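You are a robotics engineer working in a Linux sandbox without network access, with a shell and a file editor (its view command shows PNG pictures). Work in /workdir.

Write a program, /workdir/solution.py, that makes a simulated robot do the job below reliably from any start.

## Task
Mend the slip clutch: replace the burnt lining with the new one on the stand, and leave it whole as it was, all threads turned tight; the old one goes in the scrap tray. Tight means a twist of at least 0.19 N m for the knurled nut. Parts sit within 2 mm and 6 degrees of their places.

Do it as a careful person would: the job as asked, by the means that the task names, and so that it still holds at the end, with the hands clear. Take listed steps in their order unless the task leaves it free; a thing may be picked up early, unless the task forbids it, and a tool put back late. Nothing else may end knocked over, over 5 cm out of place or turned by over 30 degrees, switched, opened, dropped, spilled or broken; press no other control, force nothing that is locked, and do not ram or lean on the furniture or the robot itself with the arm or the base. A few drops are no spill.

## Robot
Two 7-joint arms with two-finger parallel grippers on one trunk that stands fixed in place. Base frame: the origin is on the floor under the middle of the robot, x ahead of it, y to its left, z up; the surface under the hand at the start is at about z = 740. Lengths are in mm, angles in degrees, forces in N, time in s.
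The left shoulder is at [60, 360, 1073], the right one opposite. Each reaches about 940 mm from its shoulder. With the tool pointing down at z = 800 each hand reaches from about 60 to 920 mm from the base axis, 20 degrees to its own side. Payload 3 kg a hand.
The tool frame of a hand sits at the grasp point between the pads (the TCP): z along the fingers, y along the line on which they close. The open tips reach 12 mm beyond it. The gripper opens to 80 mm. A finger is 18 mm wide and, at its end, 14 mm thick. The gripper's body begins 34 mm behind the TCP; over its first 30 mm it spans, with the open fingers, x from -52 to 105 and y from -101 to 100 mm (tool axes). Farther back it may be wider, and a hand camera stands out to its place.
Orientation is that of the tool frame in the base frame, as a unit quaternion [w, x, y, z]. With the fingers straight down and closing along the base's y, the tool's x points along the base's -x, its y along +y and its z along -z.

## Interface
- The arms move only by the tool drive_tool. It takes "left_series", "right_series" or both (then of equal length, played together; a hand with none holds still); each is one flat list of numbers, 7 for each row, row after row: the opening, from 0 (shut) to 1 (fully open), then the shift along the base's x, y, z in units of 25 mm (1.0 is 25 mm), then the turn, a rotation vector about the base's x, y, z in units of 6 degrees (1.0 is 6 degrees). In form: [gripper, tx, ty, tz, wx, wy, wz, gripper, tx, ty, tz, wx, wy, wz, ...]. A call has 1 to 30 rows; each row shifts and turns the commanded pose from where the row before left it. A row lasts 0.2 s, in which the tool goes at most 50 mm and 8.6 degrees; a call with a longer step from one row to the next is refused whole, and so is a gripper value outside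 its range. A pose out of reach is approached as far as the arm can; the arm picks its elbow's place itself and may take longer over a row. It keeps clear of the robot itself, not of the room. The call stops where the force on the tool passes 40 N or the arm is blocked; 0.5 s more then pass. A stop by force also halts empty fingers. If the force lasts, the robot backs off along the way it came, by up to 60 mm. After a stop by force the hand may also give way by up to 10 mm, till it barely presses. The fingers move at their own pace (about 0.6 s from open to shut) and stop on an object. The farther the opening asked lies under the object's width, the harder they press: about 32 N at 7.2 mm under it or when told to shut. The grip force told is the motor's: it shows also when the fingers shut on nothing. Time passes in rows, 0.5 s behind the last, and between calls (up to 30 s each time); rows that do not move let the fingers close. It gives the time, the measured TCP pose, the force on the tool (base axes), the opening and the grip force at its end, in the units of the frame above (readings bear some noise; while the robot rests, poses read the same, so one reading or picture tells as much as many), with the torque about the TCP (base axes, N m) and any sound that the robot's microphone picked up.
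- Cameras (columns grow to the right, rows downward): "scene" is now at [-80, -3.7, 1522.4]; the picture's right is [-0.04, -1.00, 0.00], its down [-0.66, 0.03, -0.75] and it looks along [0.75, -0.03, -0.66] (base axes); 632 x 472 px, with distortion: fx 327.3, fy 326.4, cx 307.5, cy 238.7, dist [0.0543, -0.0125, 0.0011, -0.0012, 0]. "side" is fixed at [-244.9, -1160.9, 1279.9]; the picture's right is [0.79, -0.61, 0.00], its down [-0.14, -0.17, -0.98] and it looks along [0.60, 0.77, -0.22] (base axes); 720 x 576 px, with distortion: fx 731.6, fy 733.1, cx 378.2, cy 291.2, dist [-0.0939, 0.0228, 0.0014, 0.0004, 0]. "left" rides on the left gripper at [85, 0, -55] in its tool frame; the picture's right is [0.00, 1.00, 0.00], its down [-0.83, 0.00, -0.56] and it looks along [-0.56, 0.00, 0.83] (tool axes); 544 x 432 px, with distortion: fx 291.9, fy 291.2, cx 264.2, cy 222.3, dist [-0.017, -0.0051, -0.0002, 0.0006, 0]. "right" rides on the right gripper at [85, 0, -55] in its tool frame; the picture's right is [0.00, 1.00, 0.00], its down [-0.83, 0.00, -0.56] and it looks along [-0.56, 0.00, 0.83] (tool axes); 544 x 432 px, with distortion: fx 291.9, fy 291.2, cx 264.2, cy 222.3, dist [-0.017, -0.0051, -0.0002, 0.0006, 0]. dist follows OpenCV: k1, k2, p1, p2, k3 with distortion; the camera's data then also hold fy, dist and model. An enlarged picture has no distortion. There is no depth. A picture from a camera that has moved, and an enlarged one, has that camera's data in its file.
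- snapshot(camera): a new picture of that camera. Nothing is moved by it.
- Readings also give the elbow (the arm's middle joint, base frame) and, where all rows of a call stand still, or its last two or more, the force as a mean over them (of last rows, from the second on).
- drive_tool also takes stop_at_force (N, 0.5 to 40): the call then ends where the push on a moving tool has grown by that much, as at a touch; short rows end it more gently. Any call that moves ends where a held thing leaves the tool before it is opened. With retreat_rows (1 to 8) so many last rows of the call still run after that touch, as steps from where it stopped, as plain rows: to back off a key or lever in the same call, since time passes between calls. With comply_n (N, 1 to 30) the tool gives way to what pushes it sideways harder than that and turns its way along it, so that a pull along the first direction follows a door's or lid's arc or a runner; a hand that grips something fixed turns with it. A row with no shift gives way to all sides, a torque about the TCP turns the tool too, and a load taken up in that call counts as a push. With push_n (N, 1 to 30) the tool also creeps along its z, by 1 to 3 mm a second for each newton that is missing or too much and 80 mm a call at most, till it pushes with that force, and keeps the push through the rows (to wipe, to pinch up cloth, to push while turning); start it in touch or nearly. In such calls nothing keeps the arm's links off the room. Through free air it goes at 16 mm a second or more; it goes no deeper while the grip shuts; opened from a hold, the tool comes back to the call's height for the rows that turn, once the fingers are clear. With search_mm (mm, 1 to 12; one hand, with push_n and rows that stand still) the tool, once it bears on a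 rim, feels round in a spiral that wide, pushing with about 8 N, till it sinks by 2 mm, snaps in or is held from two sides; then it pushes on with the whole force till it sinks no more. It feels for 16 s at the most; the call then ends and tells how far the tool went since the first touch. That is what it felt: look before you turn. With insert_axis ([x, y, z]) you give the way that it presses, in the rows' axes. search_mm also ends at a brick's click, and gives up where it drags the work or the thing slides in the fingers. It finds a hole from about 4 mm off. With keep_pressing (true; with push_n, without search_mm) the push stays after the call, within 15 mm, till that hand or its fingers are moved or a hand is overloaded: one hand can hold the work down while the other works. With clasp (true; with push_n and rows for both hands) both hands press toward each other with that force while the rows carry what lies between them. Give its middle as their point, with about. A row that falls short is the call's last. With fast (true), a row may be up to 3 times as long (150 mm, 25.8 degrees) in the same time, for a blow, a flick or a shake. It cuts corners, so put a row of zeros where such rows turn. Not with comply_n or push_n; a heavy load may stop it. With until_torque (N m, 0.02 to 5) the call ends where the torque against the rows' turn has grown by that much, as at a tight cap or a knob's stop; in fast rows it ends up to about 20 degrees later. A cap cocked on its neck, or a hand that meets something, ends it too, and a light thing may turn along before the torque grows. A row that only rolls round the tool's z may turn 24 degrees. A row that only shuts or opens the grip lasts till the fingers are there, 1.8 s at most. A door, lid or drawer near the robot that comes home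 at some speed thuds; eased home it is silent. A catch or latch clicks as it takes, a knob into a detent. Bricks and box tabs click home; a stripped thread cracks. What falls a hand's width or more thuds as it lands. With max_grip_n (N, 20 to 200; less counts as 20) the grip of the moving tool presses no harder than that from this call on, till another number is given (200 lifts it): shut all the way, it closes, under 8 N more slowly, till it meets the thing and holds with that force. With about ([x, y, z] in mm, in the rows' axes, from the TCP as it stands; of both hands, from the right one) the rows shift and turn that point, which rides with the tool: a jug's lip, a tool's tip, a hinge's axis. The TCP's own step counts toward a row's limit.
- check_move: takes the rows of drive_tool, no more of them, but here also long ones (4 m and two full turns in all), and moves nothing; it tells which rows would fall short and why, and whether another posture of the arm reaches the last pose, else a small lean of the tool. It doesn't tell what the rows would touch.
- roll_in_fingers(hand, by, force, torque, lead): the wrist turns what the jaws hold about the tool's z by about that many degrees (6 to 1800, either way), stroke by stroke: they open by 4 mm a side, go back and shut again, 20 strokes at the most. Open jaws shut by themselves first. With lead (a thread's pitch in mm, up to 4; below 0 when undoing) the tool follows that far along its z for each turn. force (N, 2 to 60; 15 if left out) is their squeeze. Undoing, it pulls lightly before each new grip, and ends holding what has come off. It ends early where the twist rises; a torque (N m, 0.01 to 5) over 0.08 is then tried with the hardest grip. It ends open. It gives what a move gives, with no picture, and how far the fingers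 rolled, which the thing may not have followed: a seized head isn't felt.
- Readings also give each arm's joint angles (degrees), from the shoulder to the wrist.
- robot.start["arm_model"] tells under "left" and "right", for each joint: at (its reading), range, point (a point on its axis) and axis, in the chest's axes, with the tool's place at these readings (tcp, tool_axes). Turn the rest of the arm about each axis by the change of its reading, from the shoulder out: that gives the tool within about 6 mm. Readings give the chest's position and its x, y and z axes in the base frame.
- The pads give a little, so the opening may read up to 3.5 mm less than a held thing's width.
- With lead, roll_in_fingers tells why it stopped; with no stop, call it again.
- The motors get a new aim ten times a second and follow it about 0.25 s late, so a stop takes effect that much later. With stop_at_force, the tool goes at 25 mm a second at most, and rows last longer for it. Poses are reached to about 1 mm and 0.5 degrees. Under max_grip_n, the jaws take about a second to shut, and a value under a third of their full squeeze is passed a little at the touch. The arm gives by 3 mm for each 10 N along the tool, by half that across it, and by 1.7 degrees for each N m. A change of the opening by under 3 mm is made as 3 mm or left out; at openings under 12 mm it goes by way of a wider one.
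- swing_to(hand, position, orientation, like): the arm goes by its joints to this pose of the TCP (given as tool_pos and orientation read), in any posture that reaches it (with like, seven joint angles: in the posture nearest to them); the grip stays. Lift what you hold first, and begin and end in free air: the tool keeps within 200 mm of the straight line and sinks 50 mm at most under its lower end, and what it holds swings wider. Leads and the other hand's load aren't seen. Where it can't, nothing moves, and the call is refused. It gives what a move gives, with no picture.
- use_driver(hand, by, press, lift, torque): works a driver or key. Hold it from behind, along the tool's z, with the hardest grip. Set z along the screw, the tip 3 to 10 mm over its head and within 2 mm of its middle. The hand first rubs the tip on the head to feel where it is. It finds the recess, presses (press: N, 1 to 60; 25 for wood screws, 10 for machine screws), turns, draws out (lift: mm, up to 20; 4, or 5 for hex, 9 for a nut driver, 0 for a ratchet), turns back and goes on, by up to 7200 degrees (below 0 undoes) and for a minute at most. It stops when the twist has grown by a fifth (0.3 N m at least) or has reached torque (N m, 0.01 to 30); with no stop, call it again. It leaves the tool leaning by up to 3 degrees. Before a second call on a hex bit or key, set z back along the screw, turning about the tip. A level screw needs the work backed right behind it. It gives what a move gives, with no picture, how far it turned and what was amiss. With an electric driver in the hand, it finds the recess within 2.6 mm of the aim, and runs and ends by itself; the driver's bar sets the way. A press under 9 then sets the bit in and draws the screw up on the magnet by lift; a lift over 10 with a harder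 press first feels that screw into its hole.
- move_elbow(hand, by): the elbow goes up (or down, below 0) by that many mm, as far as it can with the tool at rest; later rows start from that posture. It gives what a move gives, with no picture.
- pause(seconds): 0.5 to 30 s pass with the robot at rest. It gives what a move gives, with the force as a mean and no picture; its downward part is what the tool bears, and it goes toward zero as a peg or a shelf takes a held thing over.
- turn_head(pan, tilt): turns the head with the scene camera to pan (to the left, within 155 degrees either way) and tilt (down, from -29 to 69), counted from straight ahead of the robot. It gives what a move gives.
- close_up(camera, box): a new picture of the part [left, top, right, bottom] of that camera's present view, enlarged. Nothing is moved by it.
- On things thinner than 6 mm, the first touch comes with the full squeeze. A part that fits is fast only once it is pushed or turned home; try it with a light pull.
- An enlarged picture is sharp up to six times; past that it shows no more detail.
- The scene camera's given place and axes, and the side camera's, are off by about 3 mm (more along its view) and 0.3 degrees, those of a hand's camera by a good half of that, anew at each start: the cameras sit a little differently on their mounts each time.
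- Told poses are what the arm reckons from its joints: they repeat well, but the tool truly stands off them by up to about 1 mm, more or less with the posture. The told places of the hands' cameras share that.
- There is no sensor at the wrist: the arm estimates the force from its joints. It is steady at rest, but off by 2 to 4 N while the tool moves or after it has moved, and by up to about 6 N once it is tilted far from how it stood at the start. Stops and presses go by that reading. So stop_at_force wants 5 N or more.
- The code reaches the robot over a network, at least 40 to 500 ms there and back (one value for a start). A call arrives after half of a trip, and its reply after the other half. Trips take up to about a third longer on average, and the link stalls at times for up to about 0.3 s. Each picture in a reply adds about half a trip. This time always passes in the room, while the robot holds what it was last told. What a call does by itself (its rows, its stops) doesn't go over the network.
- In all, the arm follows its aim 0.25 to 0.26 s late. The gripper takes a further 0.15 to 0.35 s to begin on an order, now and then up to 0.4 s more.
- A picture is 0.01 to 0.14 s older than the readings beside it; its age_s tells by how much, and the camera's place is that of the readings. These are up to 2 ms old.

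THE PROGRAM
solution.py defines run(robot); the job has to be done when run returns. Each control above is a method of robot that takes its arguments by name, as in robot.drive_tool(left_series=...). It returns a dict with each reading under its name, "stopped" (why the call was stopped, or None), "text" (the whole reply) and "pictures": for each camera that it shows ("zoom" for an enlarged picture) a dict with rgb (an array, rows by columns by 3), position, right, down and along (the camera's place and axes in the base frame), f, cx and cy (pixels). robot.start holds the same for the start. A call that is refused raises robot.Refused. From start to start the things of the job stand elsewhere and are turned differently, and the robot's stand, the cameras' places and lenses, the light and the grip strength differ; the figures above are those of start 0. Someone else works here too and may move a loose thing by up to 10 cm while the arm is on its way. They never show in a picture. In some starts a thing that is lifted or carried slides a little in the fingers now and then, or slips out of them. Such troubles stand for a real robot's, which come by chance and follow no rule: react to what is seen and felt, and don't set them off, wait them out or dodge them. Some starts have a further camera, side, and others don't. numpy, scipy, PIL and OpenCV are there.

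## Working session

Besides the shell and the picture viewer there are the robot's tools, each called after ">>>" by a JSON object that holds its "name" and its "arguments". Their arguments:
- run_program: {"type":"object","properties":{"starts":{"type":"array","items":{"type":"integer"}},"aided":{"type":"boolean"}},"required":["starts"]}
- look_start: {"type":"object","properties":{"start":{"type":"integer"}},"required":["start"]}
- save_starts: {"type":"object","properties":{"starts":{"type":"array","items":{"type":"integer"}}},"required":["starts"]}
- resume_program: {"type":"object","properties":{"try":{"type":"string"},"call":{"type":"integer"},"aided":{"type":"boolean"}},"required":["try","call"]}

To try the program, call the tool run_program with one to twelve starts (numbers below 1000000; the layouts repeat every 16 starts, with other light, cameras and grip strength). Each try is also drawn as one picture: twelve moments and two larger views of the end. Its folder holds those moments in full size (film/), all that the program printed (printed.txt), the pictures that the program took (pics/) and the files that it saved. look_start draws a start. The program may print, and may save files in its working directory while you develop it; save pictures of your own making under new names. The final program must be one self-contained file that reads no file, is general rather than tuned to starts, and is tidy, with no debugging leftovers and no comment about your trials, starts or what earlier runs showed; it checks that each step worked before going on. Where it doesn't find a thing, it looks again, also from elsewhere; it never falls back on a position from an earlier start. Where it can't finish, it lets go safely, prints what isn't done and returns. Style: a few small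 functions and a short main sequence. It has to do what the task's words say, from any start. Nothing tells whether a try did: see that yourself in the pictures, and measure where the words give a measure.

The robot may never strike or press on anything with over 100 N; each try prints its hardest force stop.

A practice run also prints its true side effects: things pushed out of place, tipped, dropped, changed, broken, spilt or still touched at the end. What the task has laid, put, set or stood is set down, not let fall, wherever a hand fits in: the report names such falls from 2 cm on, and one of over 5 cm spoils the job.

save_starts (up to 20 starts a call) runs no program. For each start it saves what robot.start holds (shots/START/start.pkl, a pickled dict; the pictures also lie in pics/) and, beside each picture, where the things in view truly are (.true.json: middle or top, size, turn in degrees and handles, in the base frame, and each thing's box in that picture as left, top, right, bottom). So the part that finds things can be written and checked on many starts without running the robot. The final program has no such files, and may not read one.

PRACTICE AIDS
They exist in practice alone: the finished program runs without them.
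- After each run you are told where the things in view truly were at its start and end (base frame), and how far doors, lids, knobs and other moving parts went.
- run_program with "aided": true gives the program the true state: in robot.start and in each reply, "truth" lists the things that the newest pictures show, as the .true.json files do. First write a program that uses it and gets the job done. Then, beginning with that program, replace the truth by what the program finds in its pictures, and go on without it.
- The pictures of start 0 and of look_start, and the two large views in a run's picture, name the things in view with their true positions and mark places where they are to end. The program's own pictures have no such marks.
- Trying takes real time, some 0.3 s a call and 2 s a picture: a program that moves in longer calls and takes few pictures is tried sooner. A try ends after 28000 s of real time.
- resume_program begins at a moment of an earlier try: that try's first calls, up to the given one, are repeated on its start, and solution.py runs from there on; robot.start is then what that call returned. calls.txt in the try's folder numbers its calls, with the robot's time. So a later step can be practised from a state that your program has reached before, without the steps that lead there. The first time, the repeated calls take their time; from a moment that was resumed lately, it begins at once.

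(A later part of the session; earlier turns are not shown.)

>>> {"name": "run_program", "arguments": {"starts": [1,2,3,4,5,14], "aided": true}}

```text
start 1: the program ran to its end; ended at 1844 s after 813 calls; force stops 1, the hardest at 40 N; side effects: none; picture: runs/022_start1/film.png
truly, at the start (base frame, mm): lining middle [849.0, -31.0, 769.0], turned -57.0 degrees; clutch sprocket middle [790.0, 150.0, 800.0], turned -90.0 degrees; lining middle [790.0, 150.0, 807.0], turned -90.0 degrees; pressure plate middle [790.0, 150.0, 814.0], turned -90.0 degrees; clutch spring middle [790.0, 150.0, 830.0], turned -90.0 degrees; keyed washer middle [790.0, 150.0, 845.0], turned -90.0 degrees; knurled nut middle [790.0, 150.0, 857.0], turned -90.0 degrees; burnt lining middle [790.0, 150.0, 793.0], turned -90.0 degrees; scrap tray top [680.0, -110.0, 744.0], turned -90.0 degrees; scrap tray middle [680.0, -110.0, 760.0], turned -90.0 degrees
truly, at the end (base frame, mm): lining middle [790.0, 150.0, 793.0], turned -34.0 degrees; clutch sprocket middle [790.0, 150.0, 800.0], turned -90.0 degrees; lining middle [790.0, 150.0, 807.0], turned -100.0 degrees; pressure plate middle [790.0, 150.0, 814.0], turned -90.0 degrees; clutch spring middle [790.0, 149.0, 830.0], turned 62.0 degrees; keyed washer middle [790.0, 150.0, 845.0], turned -90.0 degrees; knurled nut middle [790.0, 150.0, 857.0], turned -54.0 degrees; burnt lining middle [679.0, -112.0, 747.0], turned 134.0 degrees; scrap tray top [680.0, -113.0, 744.0], turned -90.0 degrees; ribbed board middle [760.0, 381.0, 747.0], turned -90.0 degrees; scrap tray middle [680.0, -113.0, 760.0], turned -90.0 degrees

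start 2: the program ran to its end; ended at 1263 s after 452 calls; force stops 0; side effects: none; picture: runs/022_start2/film.png
truly, at the start (base frame, mm): lining middle [762.0, -13.0, 769.0], turned -91.0 degrees; clutch sprocket middle [790.0, 100.0, 800.0], turned -90.0 degrees; lining middle [790.0, 100.0, 807.0], turned -90.0 degrees; pressure plate middle [790.0, 100.0, 814.0], turned -90.0 degrees; clutch spring middle [790.0, 100.0, 830.0], turned -90.0 degrees; keyed washer middle [790.0, 100.0, 845.0], turned -90.0 degrees; knurled nut middle [790.0, 100.0, 857.0], turned -90.0 degrees; burnt lining middle [790.0, 100.0, 793.0], turned -90.0 degrees; scrap tray top [680.0, -160.0, 744.0], turned -90.0 degrees; scrap tray middle [680.0, -160.0, 760.0], turned -90.0 degrees; stand middle [762.0, -13.0, 757.0], turned -91.0 degrees; ribbed board middle [760.0, 330.0, 747.0], turned -90.0 degrees
truly, at the end (base frame, mm): lining middle [762.0, -13.0, 769.0], turned -91.0 degrees; clutch sprocket middle [790.0, 100.0, 800.0], turned -90.0 degrees; lining middle [790.0, 100.0, 807.0], turned -90.0 degrees; pressure plate middle [650.0, 119.0, 744.0], turned -16.0 degrees; clutch spring middle [804.0, 290.0, 767.0], turned -85.0 degrees; keyed washer middle [804.0, 352.0, 758.0], turned 99.0 degrees; knurled nut middle [804.0, 417.0, 763.0], turned -152.0 degrees; burnt lining middle [790.0, 100.0, 793.0], turned -90.0 degrees; scrap tray top [680.0, -160.0, 744.0], turned -90.0 degrees; ribbed board middle [760.0, 330.0, 747.0], turned -90.0 degrees; scrap tray middle [680.0, -160.0, 760.0], turned -90.0 degrees
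Stopped, because it does not succeed. Not done: park the pressure plate, park the upper lining, park the sprocket, scrap the burnt lining, mount the new lining, mount the sprocket, mount the upper lining, mount the pressure plate, mount the spring, mount the keyed washer, mount the knurled nut, tighten the knurled nut.

start 3: the program ran to its end; ended at 764 s after 292 calls; force stops 0; side effects: cl burnt on the floor; cl burnt was dropped, not set down; picture: runs/022_start3/film.png
truly, at the start (base frame, mm): lining middle [843.0, -59.0, 769.0], turned -97.0 degrees; clutch sprocket middle [790.0, 150.0, 800.0], turned -90.0 degrees; lining middle [790.0, 150.0, 807.0], turned -90.0 degrees; pressure plate middle [790.0, 150.0, 814.0], turned -90.0 degrees; clutch spring middle [790.0, 150.0, 830.0], turned -90.0 degrees; keyed washer middle [790.0, 150.0, 845.0], turned -90.0 degrees; knurled nut middle [790.0, 150.0, 857.0], turned -90.0 degrees; burnt lining middle [790.0, 150.0, 793.0], turned -90.0 degrees; scrap tray top [680.0, -110.0, 744.0], turned -90.0 degrees; ribbed board middle [760.0, 380.0, 747.0], turned -90.0 degrees; scrap tray middle [680.0, -110.0, 760.0], turned -90.0 degrees
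truly, at the end (base frame, mm): lining middle [843.0, -59.0, 769.0], turned -97.0 degrees; clutch sprocket middle [722.0, 305.0, 759.0], turned -85.0 degrees; lining middle [722.0, 380.0, 758.0], turned -79.0 degrees; pressure plate middle [723.0, 456.0, 759.0], turned -73.0 degrees; clutch spring middle [806.0, 340.0, 767.0], turned -99.0 degrees; keyed washer middle [805.0, 402.0, 758.0], turned -77.0 degrees; knurled nut middle [805.0, 464.0, 763.0], turned 64.0 degrees; burnt lining middle [36.0, 805.0, 24.0], turned 137.0 degrees; scrap tray top [680.0, -110.0, 744.0], turned -90.0 degrees; ribbed board middle [760.0, 380.0, 747.0], turned -90.0 degrees; scrap tray middle [680.0, -110.0, 760.0], turned -90.0 degrees
Stopped, because the burnt lining is nowhere to be seen within reach. Not done: scrap the burnt lining, mount the new lining, mount the sprocket, mount the upper lining, mount the pressure plate, mount the spring, mount the keyed washer, mount the knurled nut, tighten the knurled nut.

start 4: the program ran to its end; ended at 1212 s after 552 calls; force stops 0; side effects: none; picture: runs/022_start4/film.png
truly, at the start (base frame, mm): lining middle [825.0, -102.0, 769.0], turned -121.0 degrees; clutch sprocket middle [790.0, 150.0, 800.0], turned -90.0 degrees; lining middle [790.0, 150.0, 807.0], turned -90.0 degrees; pressure plate middle [790.0, 150.0, 814.0], turned -90.0 degrees; clutch spring middle [790.0, 150.0, 830.0], turned -90.0 degrees; keyed washer middle [790.0, 150.0, 845.0], turned -90.0 degrees; knurled nut middle [790.0, 150.0, 857.0], turned -90.0 degrees; burnt lining middle [790.0, 150.0, 793.0], turned -90.0 degrees; scrap tray top [680.0, -110.0, 744.0], turned -90.0 degrees; scrap tray middle [680.0,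 -110.0, 760.0], turned -90.0 degrees; stand middle [825.0, -102.0, 757.0], turned -121.0 degrees
truly, at the end (base frame, mm): lining middle [825.0, -102.0, 769.0], turned -121.0 degrees; clutch sprocket middle [790.0, 150.0, 800.0], turned -90.0 degrees; lining middle [652.0, 150.0, 743.0], turned -99.0 degrees; pressure plate middle [718.0, 457.0, 759.0], turned -72.0 degrees; clutch spring middle [802.0, 339.0, 767.0], turned 138.0 degrees; keyed washer middle [804.0, 402.0, 758.0], turned -77.0 degrees; knurled nut middle [803.0, 465.0, 763.0], turned -140.0 degrees; burnt lining middle [790.0, 150.0, 793.0], turned -90.0 degrees; scrap tray top [680.0, -110.0, 744.0], turned -90.0 degrees; ribbed board middle [760.0, 380.0, 747.0], turned -90.0 degrees; scrap tray middle [680.0, -110.0, 760.0], turned -90.0 degrees
Stopped, because it does not succeed. Not done: park the upper lining, park the sprocket, scrap the burnt lining, mount the new lining, mount the sprocket, mount the upper lining, mount the pressure plate, mount the spring, mount the keyed washer, mount the knurled nut, tighten the knurled nut.

start 5: the program ran to its end; ended at 941 s after 363 calls; force stops 0; side effects: none; picture: runs/022_start5/film.png
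truly, at the start (base frame, mm): lining middle [907.0, -169.0, 769.0], turned -67.0 degrees; clutch sprocket middle [790.0, 50.0, 800.0], turned -90.0 degrees; lining middle [790.0, 50.0, 807.0], turned -90.0 degrees; pressure plate middle [790.0, 50.0, 814.0], turned -90.0 degrees; clutch spring middle [790.0, 50.0, 830.0], turned -90.0 degrees; keyed washer middle [790.0, 50.0, 845.0], turned -90.0 degrees; knurled nut middle [790.0, 50.0, 857.0], turned -90.0 degrees; burnt lining middle [790.0, 50.0, 793.0], turned -90.0 degrees; scrap tray top [680.0, -210.0, 744.0], turned -90.0 degrees; scrap tray middle [680.0, -210.0, 760.0], turned -90.0 degrees; ribbed board middle [760.0, 280.0, 747.0], turned -90.0 degrees
truly, at the end (base frame, mm): lining middle [907.0, -169.0, 769.0], turned -67.0 degrees; clutch sprocket middle [790.0, 50.0, 800.0], turned -90.0 degrees; lining middle [790.0, 50.0, 807.0], turned -90.0 degrees; pressure plate middle [650.0, 69.0, 744.0], turned -108.0 degrees; clutch spring middle [805.0, 241.0, 767.0], turned -89.0 degrees; keyed washer middle [805.0, 303.0, 758.0], turned -85.0 degrees; knurled nut middle [806.0, 366.0, 763.0], turned 73.0 degrees; burnt lining middle [790.0, 50.0, 793.0], turned -90.0 degrees; scrap tray top [680.0, -210.0, 744.0], turned -90.0 degrees; ribbed board middle [760.0, 280.0, 747.0], turned -90.0 degrees; scrap tray middle [680.0, -210.0, 760.0], turned -90.0 degrees
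Stopped, because it does not succeed. Not done: park the pressure plate, park the upper lining, park the sprocket, scrap the burnt lining, mount the new lining, mount the sprocket, mount the upper lining, mount the pressure plate, mount the spring, mount the keyed washer, mount the knurled nut, tighten the knurled nut.

start 14: the program ran to its end; ended at 750 s after 316 calls; force stops 0; side effects: none; picture: runs/022_start14/film.png
truly, at the start (base frame, mm): lining middle [832.0, -137.0, 769.0], turned -105.0 degrees; clutch sprocket middle [790.0, 100.0, 800.0], turned -90.0 degrees; lining middle [790.0, 100.0, 807.0], turned -90.0 degrees; pressure plate middle [790.0, 100.0, 814.0], turned -90.0 degrees; clutch spring middle [790.0, 100.0, 830.0], turned -90.0 degrees; keyed washer middle [790.0, 100.0, 845.0], turned -90.0 degrees; knurled nut middle [790.0, 100.0, 857.0], turned -90.0 degrees; burnt lining middle [790.0, 100.0, 793.0], turned -90.0 degrees; scrap tray top [680.0, -160.0, 744.0], turned -90.0 degrees; scrap tray middle [680.0, -160.0, 760.0], turned -90.0 degrees; stand middle [832.0, -137.0, 757.0], turned -105.0 degrees; ribbed board middle [760.0, 330.0, 747.0], turned -90.0 degrees
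truly, at the end (base frame, mm): lining middle [832.0, -137.0, 769.0], turned -105.0 degrees; clutch sprocket middle [790.0, 100.0, 800.0], turned -90.0 degrees; lining middle [790.0, 100.0, 807.0], turned -90.0 degrees; pressure plate middle [790.0, 100.0, 814.0], turned -90.0 degrees; clutch spring middle [650.0, 121.0, 752.0], turned -104.0 degrees; keyed washer middle [805.0, 352.0, 758.0], turned -81.0 degrees; knurled nut middle [804.0, 414.0, 763.0], turned 129.0 degrees; burnt lining middle [790.0, 100.0, 793.0], turned -90.0 degrees; scrap tray top [680.0, -160.0, 744.0], turned -90.0 degrees; ribbed board middle [760.0, 330.0, 747.0], turned -90.0 degrees; scrap tray middle [680.0, -160.0, 760.0], turned -90.0 degrees; stand middle [832.0, -137.0, 757.0], turned -105.0 degrees
Stopped, because it does not succeed. Not done: park the spring, park the pressure plate, park the upper lining, park the sprocket, scrap the burnt lining, mount the new lining, mount the sprocket, mount the upper lining, mount the pressure plate, mount the spring, mount the keyed washer, mount the knurled nut, tighten the knurled nut.
```

```bash
cd /workdir && wc -l src/*.py && cat src/e_job.py
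```

```text
   77 src/a_shapes.py
  155 src/b_vision.py
  154 src/c_arm.py
  318 src/d_bench.py
  301 src/e_job.py
 1005 total


# ---------------------------------------------------------------- handling parts

def check_hold(arm):
    if not arm.holds():
        raise Mishap(f"the {arm.load.name} is not in the fingers")


def lift(grip, part, z):
    """Shut the fingers on the part and pull it lightly up to z. True if it came along."""
    arm = grip.arm
    arm.load, arm.grasp = part, grip
    arm.grip(0)
    check_hold(arm)
    stuck = arm.feel(z, 10, 3)
    check_hold(arm)
    return not stuck


def pick(bench, grip, part):
    """Look at the part, feel for what it lies on, and take it."""
    arm = grip.arm
    rise(bench, arm)
    arm.opening = part.shape.width + PLAY
    part.missed += (grip,)
    travel(bench, grip, part.foot)
    if not part.toppled and not inspect(bench, arm, part):
        raise Mishap(f"the {part.name} is not where it was")
    level = part.foot[2] + (-9 if part.toppled else part.bite)
    arm.move(np.array([*part.foot[:2], arm.tip[2]]))
    arm.feel(level - 8, 7)
    if arm.tip[2] > part.foot[2] + part.bite + 8:
        raise Mishap(f"the fingers do not get down beside the {part.name}")
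    arm.level(max(arm.tip[2] + 0.8, level - 0.5))
    if not lift(grip, part, bench.z + HIGH if bench.on_shaft(part) else arm.tip[2] + 20):
        arm.release()
        raise Mishap(f"the {part.name} does not come away")
    part.missed = ()


def put(bench, grip, place):
    """Lower the load till it bears, let go, and see where it lies."""
    arm, part = grip.arm, grip.arm.load
    level = place[2] + part.bite
    carry(bench, grip, place)
    landed = arm.feel(level + 18, 10, 5) or arm.feel(level - 14, 7)
    check_hold(arm)
    if not landed or arm.tip[2] > level + 14:
        raise Mishap(f"there is no place for the {part.name} there")
    arm.level(arm.tip[2] + 1)
    arm.release()
    part.foot, part.yaw = place, part.yaw + grip.yaw - arm.grasp.yaw
    if not inspect(bench, arm, part):
        raise Mishap(f"the {part.name} does not lie where it was put")


def skew(bench, grip, part):
    """By how much the part, taken with this grip, would arrive turned at the shaft."""
    return wrap(part.yaw - grip.yaw + bench.shaft_grip().yaw - bench.clutch.yaw, 180)


def lay_down(bench, arm):
    """Put the load on its slot, or else on a meeting place. True if that is where it belongs."""
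    part, lean = arm.load, arm.grasp.lean
    belongs = arm is bench.left and not part.toppled
    if part.toppled:
        place = meeting_place(bench, part, LEAN)
        grip = Grip(arm, arm.bearing(place, SWING), 50)     # leant past the angle where it tips upright
    elif arm is bench.right:
        place = meeting_place(bench, part, lean)
        grip = best_grip(bench, part, place, [arm], [lean])
    else:
        place = meeting_place(bench, part, 10) if part.slot is None else part.slot
        grip = Grip(arm, arm.bearing(place, SWING), lean)
        if lean <= 15 and part.shape.period:
            grip.yaw += wrap(-skew(bench, arm.grasp, part) - 45, part.shape.period) + 45
    put(bench, grip, place)
    return belongs


def line_up(bench, arm, height):
    """See the load and the stud in one picture, and bring the load's underside to height over the
    shaft. Returns where the fingertips would be with that underside on the bench."""
    check_hold(arm)
    part, shape = arm.load, arm.load.shape
    top = arm.tip + UP * (shape.height - part.bite)
    stud = bench.shaft(STUD_TOP)
    view = arm.look((top + stud) / 2, shape.width / 2 + 14)
    held = sight(view, shape, top, 7, (-3, 0), 1)
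    stud = view.refine(STUD, view.match(STUD, stud, 3, 0.25), 0.1)
    if held.score < 0.65:
        raise Mishap(f"the {part.name} has shifted in the fingers")
    if stud.score > 0.6:
        bench.clutch.top = stud.top
    yaw = arm.yaw + (wrap(bench.clutch.yaw - held.yaw, shape.period) if shape.period else 0)
    x, y, z = arm.tip + bench.shaft(height + shape.height) - held.top
    arm.move(np.array([x, y, max(z, arm.tip[2] - 4)]), yaw)
    arm.feel(z)
    return z - height


def slide_on(bench, arm):
    """Thread the load on the shaft and down to its seat, lining it up anew whenever it catches."""
    part = arm.load
    mouth = STUD_TOP if part is bench.nut else SHOULDER
    line_up(bench, arm, mouth + 6)
    for _ in range(6):
        zero = line_up(bench, arm, mouth + 1)
        if not arm.feel(zero + mouth - 5.5, 12, 0.3, sway=1.5):
            arm.feel(zero + part.seat - 8, 8, 1.5)
        check_hold(arm)
        if arm.tip[2] < zero + part.seat + 1.8:
            return
        arm.level(zero + mouth + 6, 4)
    raise Mishap(f"the {part.name} does not go down the shaft")


# ---------------------------------------------------------------- the nut

PITCH = 1.5
TORQUE = 0.4


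def touch_nut(bench):
    """The height of the nut's top, by touch; the hand is left open around the nut."""
    arm = bench.left
    travel(bench, Grip(arm, 0, 0), bench.axis, HIGH + 5)
    arm.grip(0)
    if not arm.feel(bench.z + NUT_TOP - 10):
        raise Mishap("the nut was not felt where it was seen")
    top = arm.tip[2]
    arm.level(top + 4)
    arm.grip(NUT.width + PLAY)
    arm.feel(top - 10)
    return top


def gauge(bench):
    """Take the shaft's place from the tight nut, and the bench's height from a touch on it."""
    arm, top = bench.left, bench.shaft(NUT_TOP)
    for yaw in (0, 30, 60):
        travel(bench, Grip(arm, yaw, 0), top)
        seen = sight(arm.look(top, 35), NUT, top, 12)
        if seen.score > 0.55:
            bench.clutch.top = bench.axis = seen.top
            bench.z = touch_nut(bench) - NUT_TOP
            return
    raise Failure("the nut is not seen on the clutch")


def twist(bench, way, torque):
    """Turn the nut on (1) or off (-1) by some strokes. True if they ended early."""
    arm = bench.left
    return arm.roll(by=1800 * way, force=25, torque=torque, lead=PITCH * way)


def pull_nut(bench):
    """Try the nut with a light pull. True if it came off; else the fingers open again."""
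    free = lift(Grip(bench.left, 0, 0), bench.nut, bench.z + HIGH)
    if not free:
        bench.left.release()
    return free


def unscrew(bench):
    """Turn the nut off, and end with it in the left hand."""
    for _ in range(10):
        if touch_nut(bench) > bench.z + bench.nut.seat + NUT.height - 1.5 and pull_nut(bench):
            return
        twist(bench, -1, 0.6)
        if bench.left.gap < NUT.width + 3 and pull_nut(bench):
            return
        bench.left.grip(NUT.width + PLAY)
    raise Mishap("the nut does not come off")


# ---------------------------------------------------------------- the job

def park(bench, part):
    """Take the part from wherever it is towards the place where it waits. True once it is there."""
    on_shaft = bench.on_shaft(part)
    grip = bench.shaft_grip() if on_shaft else best_grip(bench, part, part.foot, bench.arms)
    if on_shaft and part is bench.nut:
        unscrew(bench)
    else:
        pick(bench, grip, part)
    return lay_down(bench, grip.arm)


def scrap(bench, part):
    """Bring the part a step nearer to the scrap tray. True once it lies in it."""
    if not bench.in_tray(part.foot):
        choice = grips(bench, part, part.foot, [bench.right], range(0, 16, 5))
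        if bench.on_shaft(part) or not choice or choice[0].room < ROOM / 2:
            park(bench, part)
            return False
        pick(bench, choice[0], part)
        put(bench, Grip(bench.right, 0, choice[0].lean), bench.tray.top - 36 * UP)
    find_tray(bench)
    return bench.in_tray(part.foot)


def mount(bench, part):
    """Bring the part a step nearer to its seat on the shaft. True once it sits there."""
    arm = bench.left

    def fits(grip):
        roomy = grip.room > (ROOM if part.slot is None else 3)
        return roomy and (part.shape.period != 180 or abs(skew(bench, grip, part)) < 8)

    def cost(grip):
        return abs(skew(bench, grip, part)) / 3 - min(grip.room, ROOM)

    if not bench.on_shaft(part):
        choice = [grip for grip in grips(bench, part, part.foot, [arm], [LEAN]) if fits(grip)]
        if not choice or part.toppled or len(part.missed) > 1:
            park(bench, part)
            return False
        pick(bench, min(choice, key=cost), part)
        carry(bench, bench.shaft_grip(), bench.shaft(0))
        slide_on(bench, arm)
        arm.release()
    if not seen_on_shaft(bench, part):
        raise Mishap(f"the {part.name} is not seen on the shaft")
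    if part.foot[2] > bench.z + part.seat + 3:
        park(bench, part)
        return False
    return True


def tighten(bench, nut):
    """Turn the nut on till it takes the torque. True if it is then as low as it was at first."""
    down = touch_nut(bench) < bench.z + NUT_TOP + 1
    return twist(bench, 1, TORQUE) and down


def recover(bench, part):
    """Take stock after a mishap: put the part down if it is still held, else look for it."""
    for arm in bench.arms:
        if arm.load:
            arm.grip(0)
            part.foot = np.array([*arm.tip[:2], bench.z])
            if not arm.holds():
                arm.release()
        arm.feel(max(arm.tip[2], bench.z + HIGH), 20, 5)
    with suppress(Failure):
        find_tray(bench)
        find_board(bench)
    for arm in bench.arms:
        if arm.load:
            lay_down(bench, arm)
            return
    if bench.on_shaft(part) and seen_on_shaft(bench, part):
        return
    if not (search(bench, part, part.foot) or seen_on_shaft(bench, part)):
        raise Failure(f"the {part.name} is nowhere to be seen within reach")


def persist(bench, step, part):
    """Repeat a step till it is done, taking stock after each mishap."""
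    trouble = None
    for _ in range(12):
        try:
            if trouble:
                recover(bench, part)
                trouble = None
            if step(bench, part):
                return
        except Mishap as mishap:
            trouble = mishap
    raise trouble or Mishap("it does not succeed")


def withdraw(bench, arm):
    """Put down whatever the hand still holds, and take it out of the way."""
    with suppress(Failure):
        if arm.load:
            lay_down(bench, arm)
    with suppress(Failure):
        if arm.load:
            arm.feel(bench.z - 10)
            arm.release()
        rest(bench, arm)


def run(robot):
    bench = Bench(robot)
    steps = [*product([park], bench.stack), (scrap, bench.burnt), (mount, bench.new),
             *product([mount], bench.stack[::-1]), (tighten, bench.nut)]
    try:
        survey(bench)
        gauge(bench)
        while steps:
            persist(bench, *steps[0])
            steps.pop(0)
    except Failure as failure:
        undone = ", ".join(f"{step.__name__} the {part.name}" for step, part in steps)
        print(f"Stopped, because {failure}. Not done: {undone}.")
    for arm in bench.arms:
        withdraw(bench, arm)
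```

```bash
cd /workdir && cat src/d_bench.py
```

```text
# ---------------------------------------------------------------- the bench

STAND, SHOULDER, STUD_TOP, NUT_TOP = 26, 109, 123, 125      # heights over the bench
LOW, HIGH = 52, 142     # heights at which to pass over loose things, and over the shaft
LEAN = 45
SWING = 35      # a leaning hand points this far outward, so that the wrist stays bent
RED, WOOD, BLUE = 357, 38, 222      # hues
ROOM = 12       # the gap that the hand likes to keep from other things


@dataclass(eq=False)
class Part:
    name: str
    shape: Shape
    seat: float                 # height over the bench at which its underside rests on the shaft
    bite: float = 0.0           # how far over its underside the fingertips take it
    foot: np.ndarray = None     # where the middle of its underside was last known to be
    yaw: float = 0.0
    slot: np.ndarray = None     # where it waits on the ribbed board
    toppled: bool = False       # whether it lies on its side, with its axis along yaw
    missed: tuple = ()          # the grips that have failed on it since it was last held


@dataclass
class Grip:
    """A way to hold a hand around a part, and the room that this leaves it."""
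    arm: Arm
    yaw: float
    lean: float
    room: float = ROOM


class Bench:
    """The two arms and what has been found out about the things in front of them."""

    def __init__(self, robot):
        self.left, self.right = self.arms = Arm(robot, "left"), Arm(robot, "right")
        self.z = BENCH
        self.clutch = self.board = self.tray = None     # sightings
        self.stand = None       # where the new lining lay at first
        self.axis = None        # where the upright left hand finds the shaft
        self.nut = Part("knurled nut", NUT, 119, bite=7)
        self.stack = [self.nut, Part("keyed washer", WASHER, 102), Part("spring", SPRING, 78, bite=9),
                      Part("pressure plate", PLATE, 70), Part("upper lining", LINING, 64),
                      Part("sprocket", SPROCKET, 56)]
        self.burnt, self.new = Part("burnt lining", LINING, 50), Part("new lining", LINING, 50)

    def shaft(self, height):
        return np.array([*self.clutch.top[:2], self.z + height])

    def on_shaft(self, part):
        return apart(part.foot, self.clutch.top) < 9

    def shaft_grip(self):
        """The leaning left hand, with a tooth of the sprocket pointing at each finger."""
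        yaw = self.left.bearing(self.clutch.top, SWING + 5)
        return Grip(self.left, yaw + wrap(self.clutch.yaw - yaw, SPROCKET.period), LEAN)

    def note(self, part, seen):
        """Remember where the part was seen. On the shaft, a keyed part lies as the flats do."""
        part.foot, part.toppled = seen.top - UP * part.shape.height, False
        period = part.shape.period
        if period:
            keyed = period == 180 and self.on_shaft(part)
            part.yaw += wrap((self.clutch.yaw if keyed else seen.yaw) - part.yaw, period)
        if part is self.new and abs(part.foot[2] - self.z - STAND) < 6:
            self.stand = part.foot

    def others(self, part):
        parts = [*self.stack, self.burnt, self.new]
        return [other for other in parts if other is not part and other.foot is not None]

    def obstacles(self, part, foot):
        """What stands around the part at foot: (middle of the top, yaw, depth, width, rounding)."""
        things = [(self.shaft(NUT_TOP), 0, 0, 0, 27),
                  (self.shaft(14), self.clutch.yaw, *BASE_SIZE, 0),
                  (self.board.top, self.board.yaw, *BOARD_SIZE, 0)]
        if not self.in_tray(foot):
            things.append((self.tray.top, self.tray.yaw, *TRAY_SIZE, 0))
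        if self.stand is not None:
            things.append((self.stand - 16 * UP, 0, 0, 0, 55))
            if apart(self.stand, foot) > 9:
                things.append((self.stand + 8 * UP, 0, 0, 0, 18))
        return things + [(other.foot + UP * other.shape.height, 0, 0, 0, other.shape.width / 2)
                         for other in self.others(part)]

    def in_tray(self, place):
        x, y, _ = turn("z", -self.tray.yaw).apply(place - self.tray.top)
        return abs(x) < 50 and abs(y) < 70


@cache
def hand_points(opening, outward):
    """Points that fill the open hand: pads, fingers, body, plug, camera and wrist (tool axes)."""
    blocks = [(-9, 9, 0, opening / 2 + 14, -5, 12), (-11, 11, 0, opening / 2 + 26, -34, -14),
              (-22, 22, 0, 103, -100, -34), (-52, -30, 0, 20, -81, -42), (70, 105, 0, 20, -85, -45),
              (-50, 50, 0, 50, -200, -105), (-55, 55, -88 * outward, 55, -200, -160)]
    return np.array([point for x0, x1, y, half, z0, z1 in blocks for point in product(*(
        np.linspace(a, b, int((b - a) / 14) + 2) for a, b in ((x0, x1), (y - half, y + half), (z0, z1))))])


def outside(a, b):
    """How far a point is outside a corner, from how far it is outside each of the two faces."""
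    return np.hypot(np.maximum(a, 0), np.maximum(b, 0)) + np.minimum(np.maximum(a, b), 0)


def room_for(bench, part, foot, arm, yaw, lean):
    """That grip on the part at foot, with the gap to whatever rises above it."""
    pose = hand_pose(yaw, lean)
    if not all(arm.reaches(np.array([*foot[:2], z]), pose) for z in (foot[2] - 7, bench.z + HIGH)):
        return Grip(arm, yaw, lean, -np.inf)
    points = foot - tip_offset(pose) + pose.apply(hand_points(part.shape.width + PLAY, arm.outward))
    room = 3 * ROOM
    for top, turned, depth, width, rounding in bench.obstacles(part, foot):
        if top[2] > foot[2] + 4:
            x, y, z = turn("z", -turned).apply(points - top).T
            aside = outside(abs(x) - depth / 2, abs(y) - width / 2) - rounding
            room = min(room, outside(aside, z).min())
    return Grip(arm, yaw, lean, room)


def yaws_for(part, foot, arm, lean):
    """The yaws that the wrist allows at this lean, made to suit the part."""
    swings = range(25, 56, 5) if lean > 30 else range(-10, 56 if lean > 15 else 300, 10)
    yaws = [arm.bearing(foot, swing) for swing in swings]
    if part.toppled or part.shape is SPROCKET:
        return {round(yaw + wrap(part.yaw - yaw, part.shape.period or 180), 1) for yaw in yaws}
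    return yaws


def grips(bench, part, foot, arms, leans=range(0, 46, 5)):
    """The grips that these arms can take on the part at foot, the most promising first."""
    def cost(grip):
        strain = grip.yaw - grip.arm.bearing(foot, SWING if grip.lean > 30 else 10)
        misses = sum(old.arm is grip.arm and abs(old.yaw - grip.yaw) < 25 for old in part.missed)
        return grip.lean / 8 + (strain / 120) ** 2 + 8 * misses - min(grip.room, ROOM)

    found = [room_for(bench, part, foot, arm, yaw, lean)
             for arm, lean in product(arms, [0] if part.toppled else leans)
             for yaw in yaws_for(part, foot, arm, lean)]
    return sorted((grip for grip in found if grip.room > -20), key=cost)


def best_grip(bench, part, *choice):
    for grip in grips(bench, part, *choice):
        return grip
    raise Failure(f"the {part.name} is out of reach")


def meeting_place(bench, part, lean):
    """A free spot on the bench where one hand can leave a part for the other."""
    def room(spot):
        left = room_for(bench, part, spot, bench.left, bench.left.bearing(spot, SWING), LEAN)
        right = [room_for(bench, part, spot, bench.right, bench.right.bearing(spot, swing), lean)
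                 for swing in (0, 40)]
        return min(left.room, max(grip.room for grip in right))

    spots = [bench.shaft(0) + [x, y, 0] for x in range(-100, -190, -20) for y in range(-160, 90, 20)]
    return max(spots, key=room)


def rise(bench, arm):
    if arm.tip[2] < bench.z + HIGH - 3 and not arm.level(bench.z + HIGH):
        raise Mishap(f"the {arm.side} hand could not rise")


def rest(bench, arm):
    home = np.array([600, 430 * arm.outward, bench.z + 220])
    if apart(arm.tip, home) > 30:
        rise(bench, arm)
        arm.move(home, arm.bearing(home, SWING), 0)


def travel(bench, grip, place, height=HIGH):
    """Bring the hand over a place, high enough to pass everything, with the other arm away."""
    arm = grip.arm
    rest(bench, bench.right if arm is bench.left else bench.left)
    rise(bench, arm)
    if not arm.move(np.array([*place[:2], bench.z + height]), grip.yaw, grip.lean):
        raise Mishap(f"the {arm.side} hand did not get over {np.round(place[:2])}")


def carry(bench, grip, place):
    """Bring the load over a place by way of a lane in front of the clutch. It is kept low
    wherever the hand has room for that, so that it cannot fall far."""
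    arm, part, lean = grip.arm, grip.arm.load, lean_of(grip.arm.pose)
    rest(bench, bench.right if arm is bench.left else bench.left)
    lane = bench.clutch.top[0] - 95, np.inf
    here = np.r_[arm.tip[:2], arm.yaw]
    for goal in (np.r_[np.minimum(here[:2], lane), arm.yaw], np.r_[np.minimum(place[:2], lane), grip.yaw],
                 np.r_[place[:2], grip.yaw]):
        room = min(room_for(bench, part, np.array([x, y, bench.z + LOW]), arm, yaw, lean).room
                   for x, y, yaw in np.linspace(here, goal, 15))
        z = bench.z + part.bite + (LOW if room > ROOM and lean == arm.grasp.lean else HIGH)
        if any(goal != here) and not (arm.level(z) and arm.move(np.r_[goal[:2], z], goal[2], step=20)):
            raise Mishap(f"the {part.name} did not get over {np.round(place[:2])}")
        here = goal
    if lean != grip.lean:
        arm.move(arm.tip, lean=grip.lean)


# ---------------------------------------------------------------- finding things

def overviews(bench, near):
    """Pictures of the bench from above, from one place after another, the nearest first."""
    rows = (720, (330, 110, -130)), (620, (450, 200, -20, -300)), (830, (480, 230, -100, -330))
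    places = [np.array([x, y, 0.0]) for x, ys in rows for y in ys]
    for place in sorted(places, key=lambda place: apart(place, near) + 3 * abs(place[0] - 720)):
        arm = bench.left if place[1] > 0 else bench.right
        arm.opening = 0 if arm.load else 80
        travel(bench, Grip(arm, arm.bearing(place, 25), 30), place, 230)
        yield arm, arm.look()


def find_patch(bench, name, near, hue, height, size, trim=2):
    for _, view in overviews(bench, near):
        for seen in view.patches(hue, bench.z + height, size, trim):
            return seen, view
    raise Failure(f"the {name} is nowhere to be seen")


def find_tray(bench):
    near = bench.tray.top if bench.tray else bench.shaft(0) - [0, 250, 0]
    seen, view = find_patch(bench, "scrap tray", near, RED, TRAY.height, TRAY_SIZE, 38)
    bench.tray = view.match(TRAY, seen.top, 15, 1.5)


def find_board(bench):
    """Find the ribbed board and give each part its slot; those lying on it have moved with it."""
    near = bench.board.top if bench.board else bench.shaft(0) + [0, 250, 0]
    bench.board, _ = find_patch(bench, "ribbed board", near, WOOD, 15, BOARD_SIZE, 38)
    layout = (45, 85), (45, 22), (45, -40), (-38, 76), (-38, 0), (-38, -76)
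    for part, (x, y) in zip(bench.stack, layout):
        slot = bench.board.top + turn("z", bench.board.yaw).apply([x, y, 0])
        if part.slot is not None and apart(part.foot, part.slot) < 15:
            part.foot = part.foot + slot - part.slot
        part.slot = slot


def survey(bench):
    bench.clutch, _ = find_patch(bench, "clutch", np.array([720, 100, 0]), BLUE, 10, BASE_SIZE)
    for part in [*bench.stack, bench.burnt]:
        part.foot = bench.shaft(part.seat)
    find_board(bench)
    find_tray(bench)
    if not search(bench, bench.new, bench.tray.top):
        raise Failure("the new lining is nowhere to be seen")


def right_colour(bench, view, part, seen):
    """Sound linings are orange and the burnt one is not; other parts go by their shape alone."""
    if part.shape is not LINING:
        return True
    red, _, blue = np.median(view.colours(seen.top + circle(18)[None, :, :3])[0], axis=0)
    return (red > 1.25 * blue + 21) != (part is bench.burnt)


def inspect(bench, arm, part):
    """Look closely at where the part should be, from over it. True if it is there."""
    shape, enough = part.shape, 0.6
    if bench.on_shaft(part):
        top = bench.shaft(part.seat + shape.height)
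        view = arm.look(top + 10 * UP, shape.width / 2 + 14)
        seen = sight(view, shape, top, 10, (-9, -6, -3, 0) if part is bench.nut else (0,))
        if seen.score < enough:
            seen = sight(view, shape, top, 7, np.arange(0, STUD_TOP + 3 - part.seat, 3), 10)
    else:
        top = part.foot + UP * shape.height
        arm.feel(max(top[2] + 25, bench.z + 48), 10, 5)
        view = arm.look(top, shape.width / 2 + 16)
        seen = sight_askew(view, shape, sight(view, shape, top, 15, (-6, -3, 0, 3, 6)))
    if seen.score < enough or not right_colour(bench, view, part, seen):
        return False
    bench.note(part, seen)
    return True


def seen_on_shaft(bench, part):
    part.foot = bench.shaft(part.seat)
    travel(bench, bench.shaft_grip(), part.foot)
    return inspect(bench, bench.left, part)


def candidates(bench, view, part):
    """The few places in an overview that look most like the part, other known parts aside."""
    def free(grid):
        pixels = view.pixels(grid)
        return np.all([apart(pixels, view.pixels(top)) > 15 for top in taken], axis=0)

    taken = [other.foot + UP * other.shape.height for other in bench.others(part)]
    middle = np.array([view.eye[0] + 40, view.eye[1], bench.z + part.shape.height])
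    for _ in range(3):
        rough = best_of(view.match(part.shape, middle + UP * z, 220, 1.0, free) for z in (2, 14, 26))
        taken.append(rough.top)
        if rough.score > 0.4 and right_colour(bench, view, part, rough):
            yield rough.top


def search(bench, part, near):
    """Look over the bench for a loose part, making sure in enlarged pictures. True if found."""
    shape = part.shape
    for arm, view in overviews(bench, near):
        for seen in view.patches(RED, bench.z + 22, (28, 33)) if shape is SPRING else ():
            x, y = arm.look(seen.top, 30).grain(seen.top, 11, 0.4)[1].mean((0, 1))
            if np.hypot(x, y) > 0.45:       # coils, side by side
                part.foot, part.yaw, part.toppled = seen.top - 10 * UP, np.degrees(np.arctan2(y, x)) / 2, True
                return True
        for top in candidates(bench, view, part):
            rises = np.arange(-4, 36, 4) + bench.z + shape.height - top[2]
            close = arm.look(top, shape.width / 2 + 16)
            seen = sight_askew(close, shape, sight(close, shape, top, 6, rises, 3, view.eye - top))
            if seen.score > 0.7 and apart(seen.top, bench.clutch.top) > 25:
                bench.note(part, seen)
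                if grips(bench, part, part.foot, bench.arms):
                    return True
    return False
```

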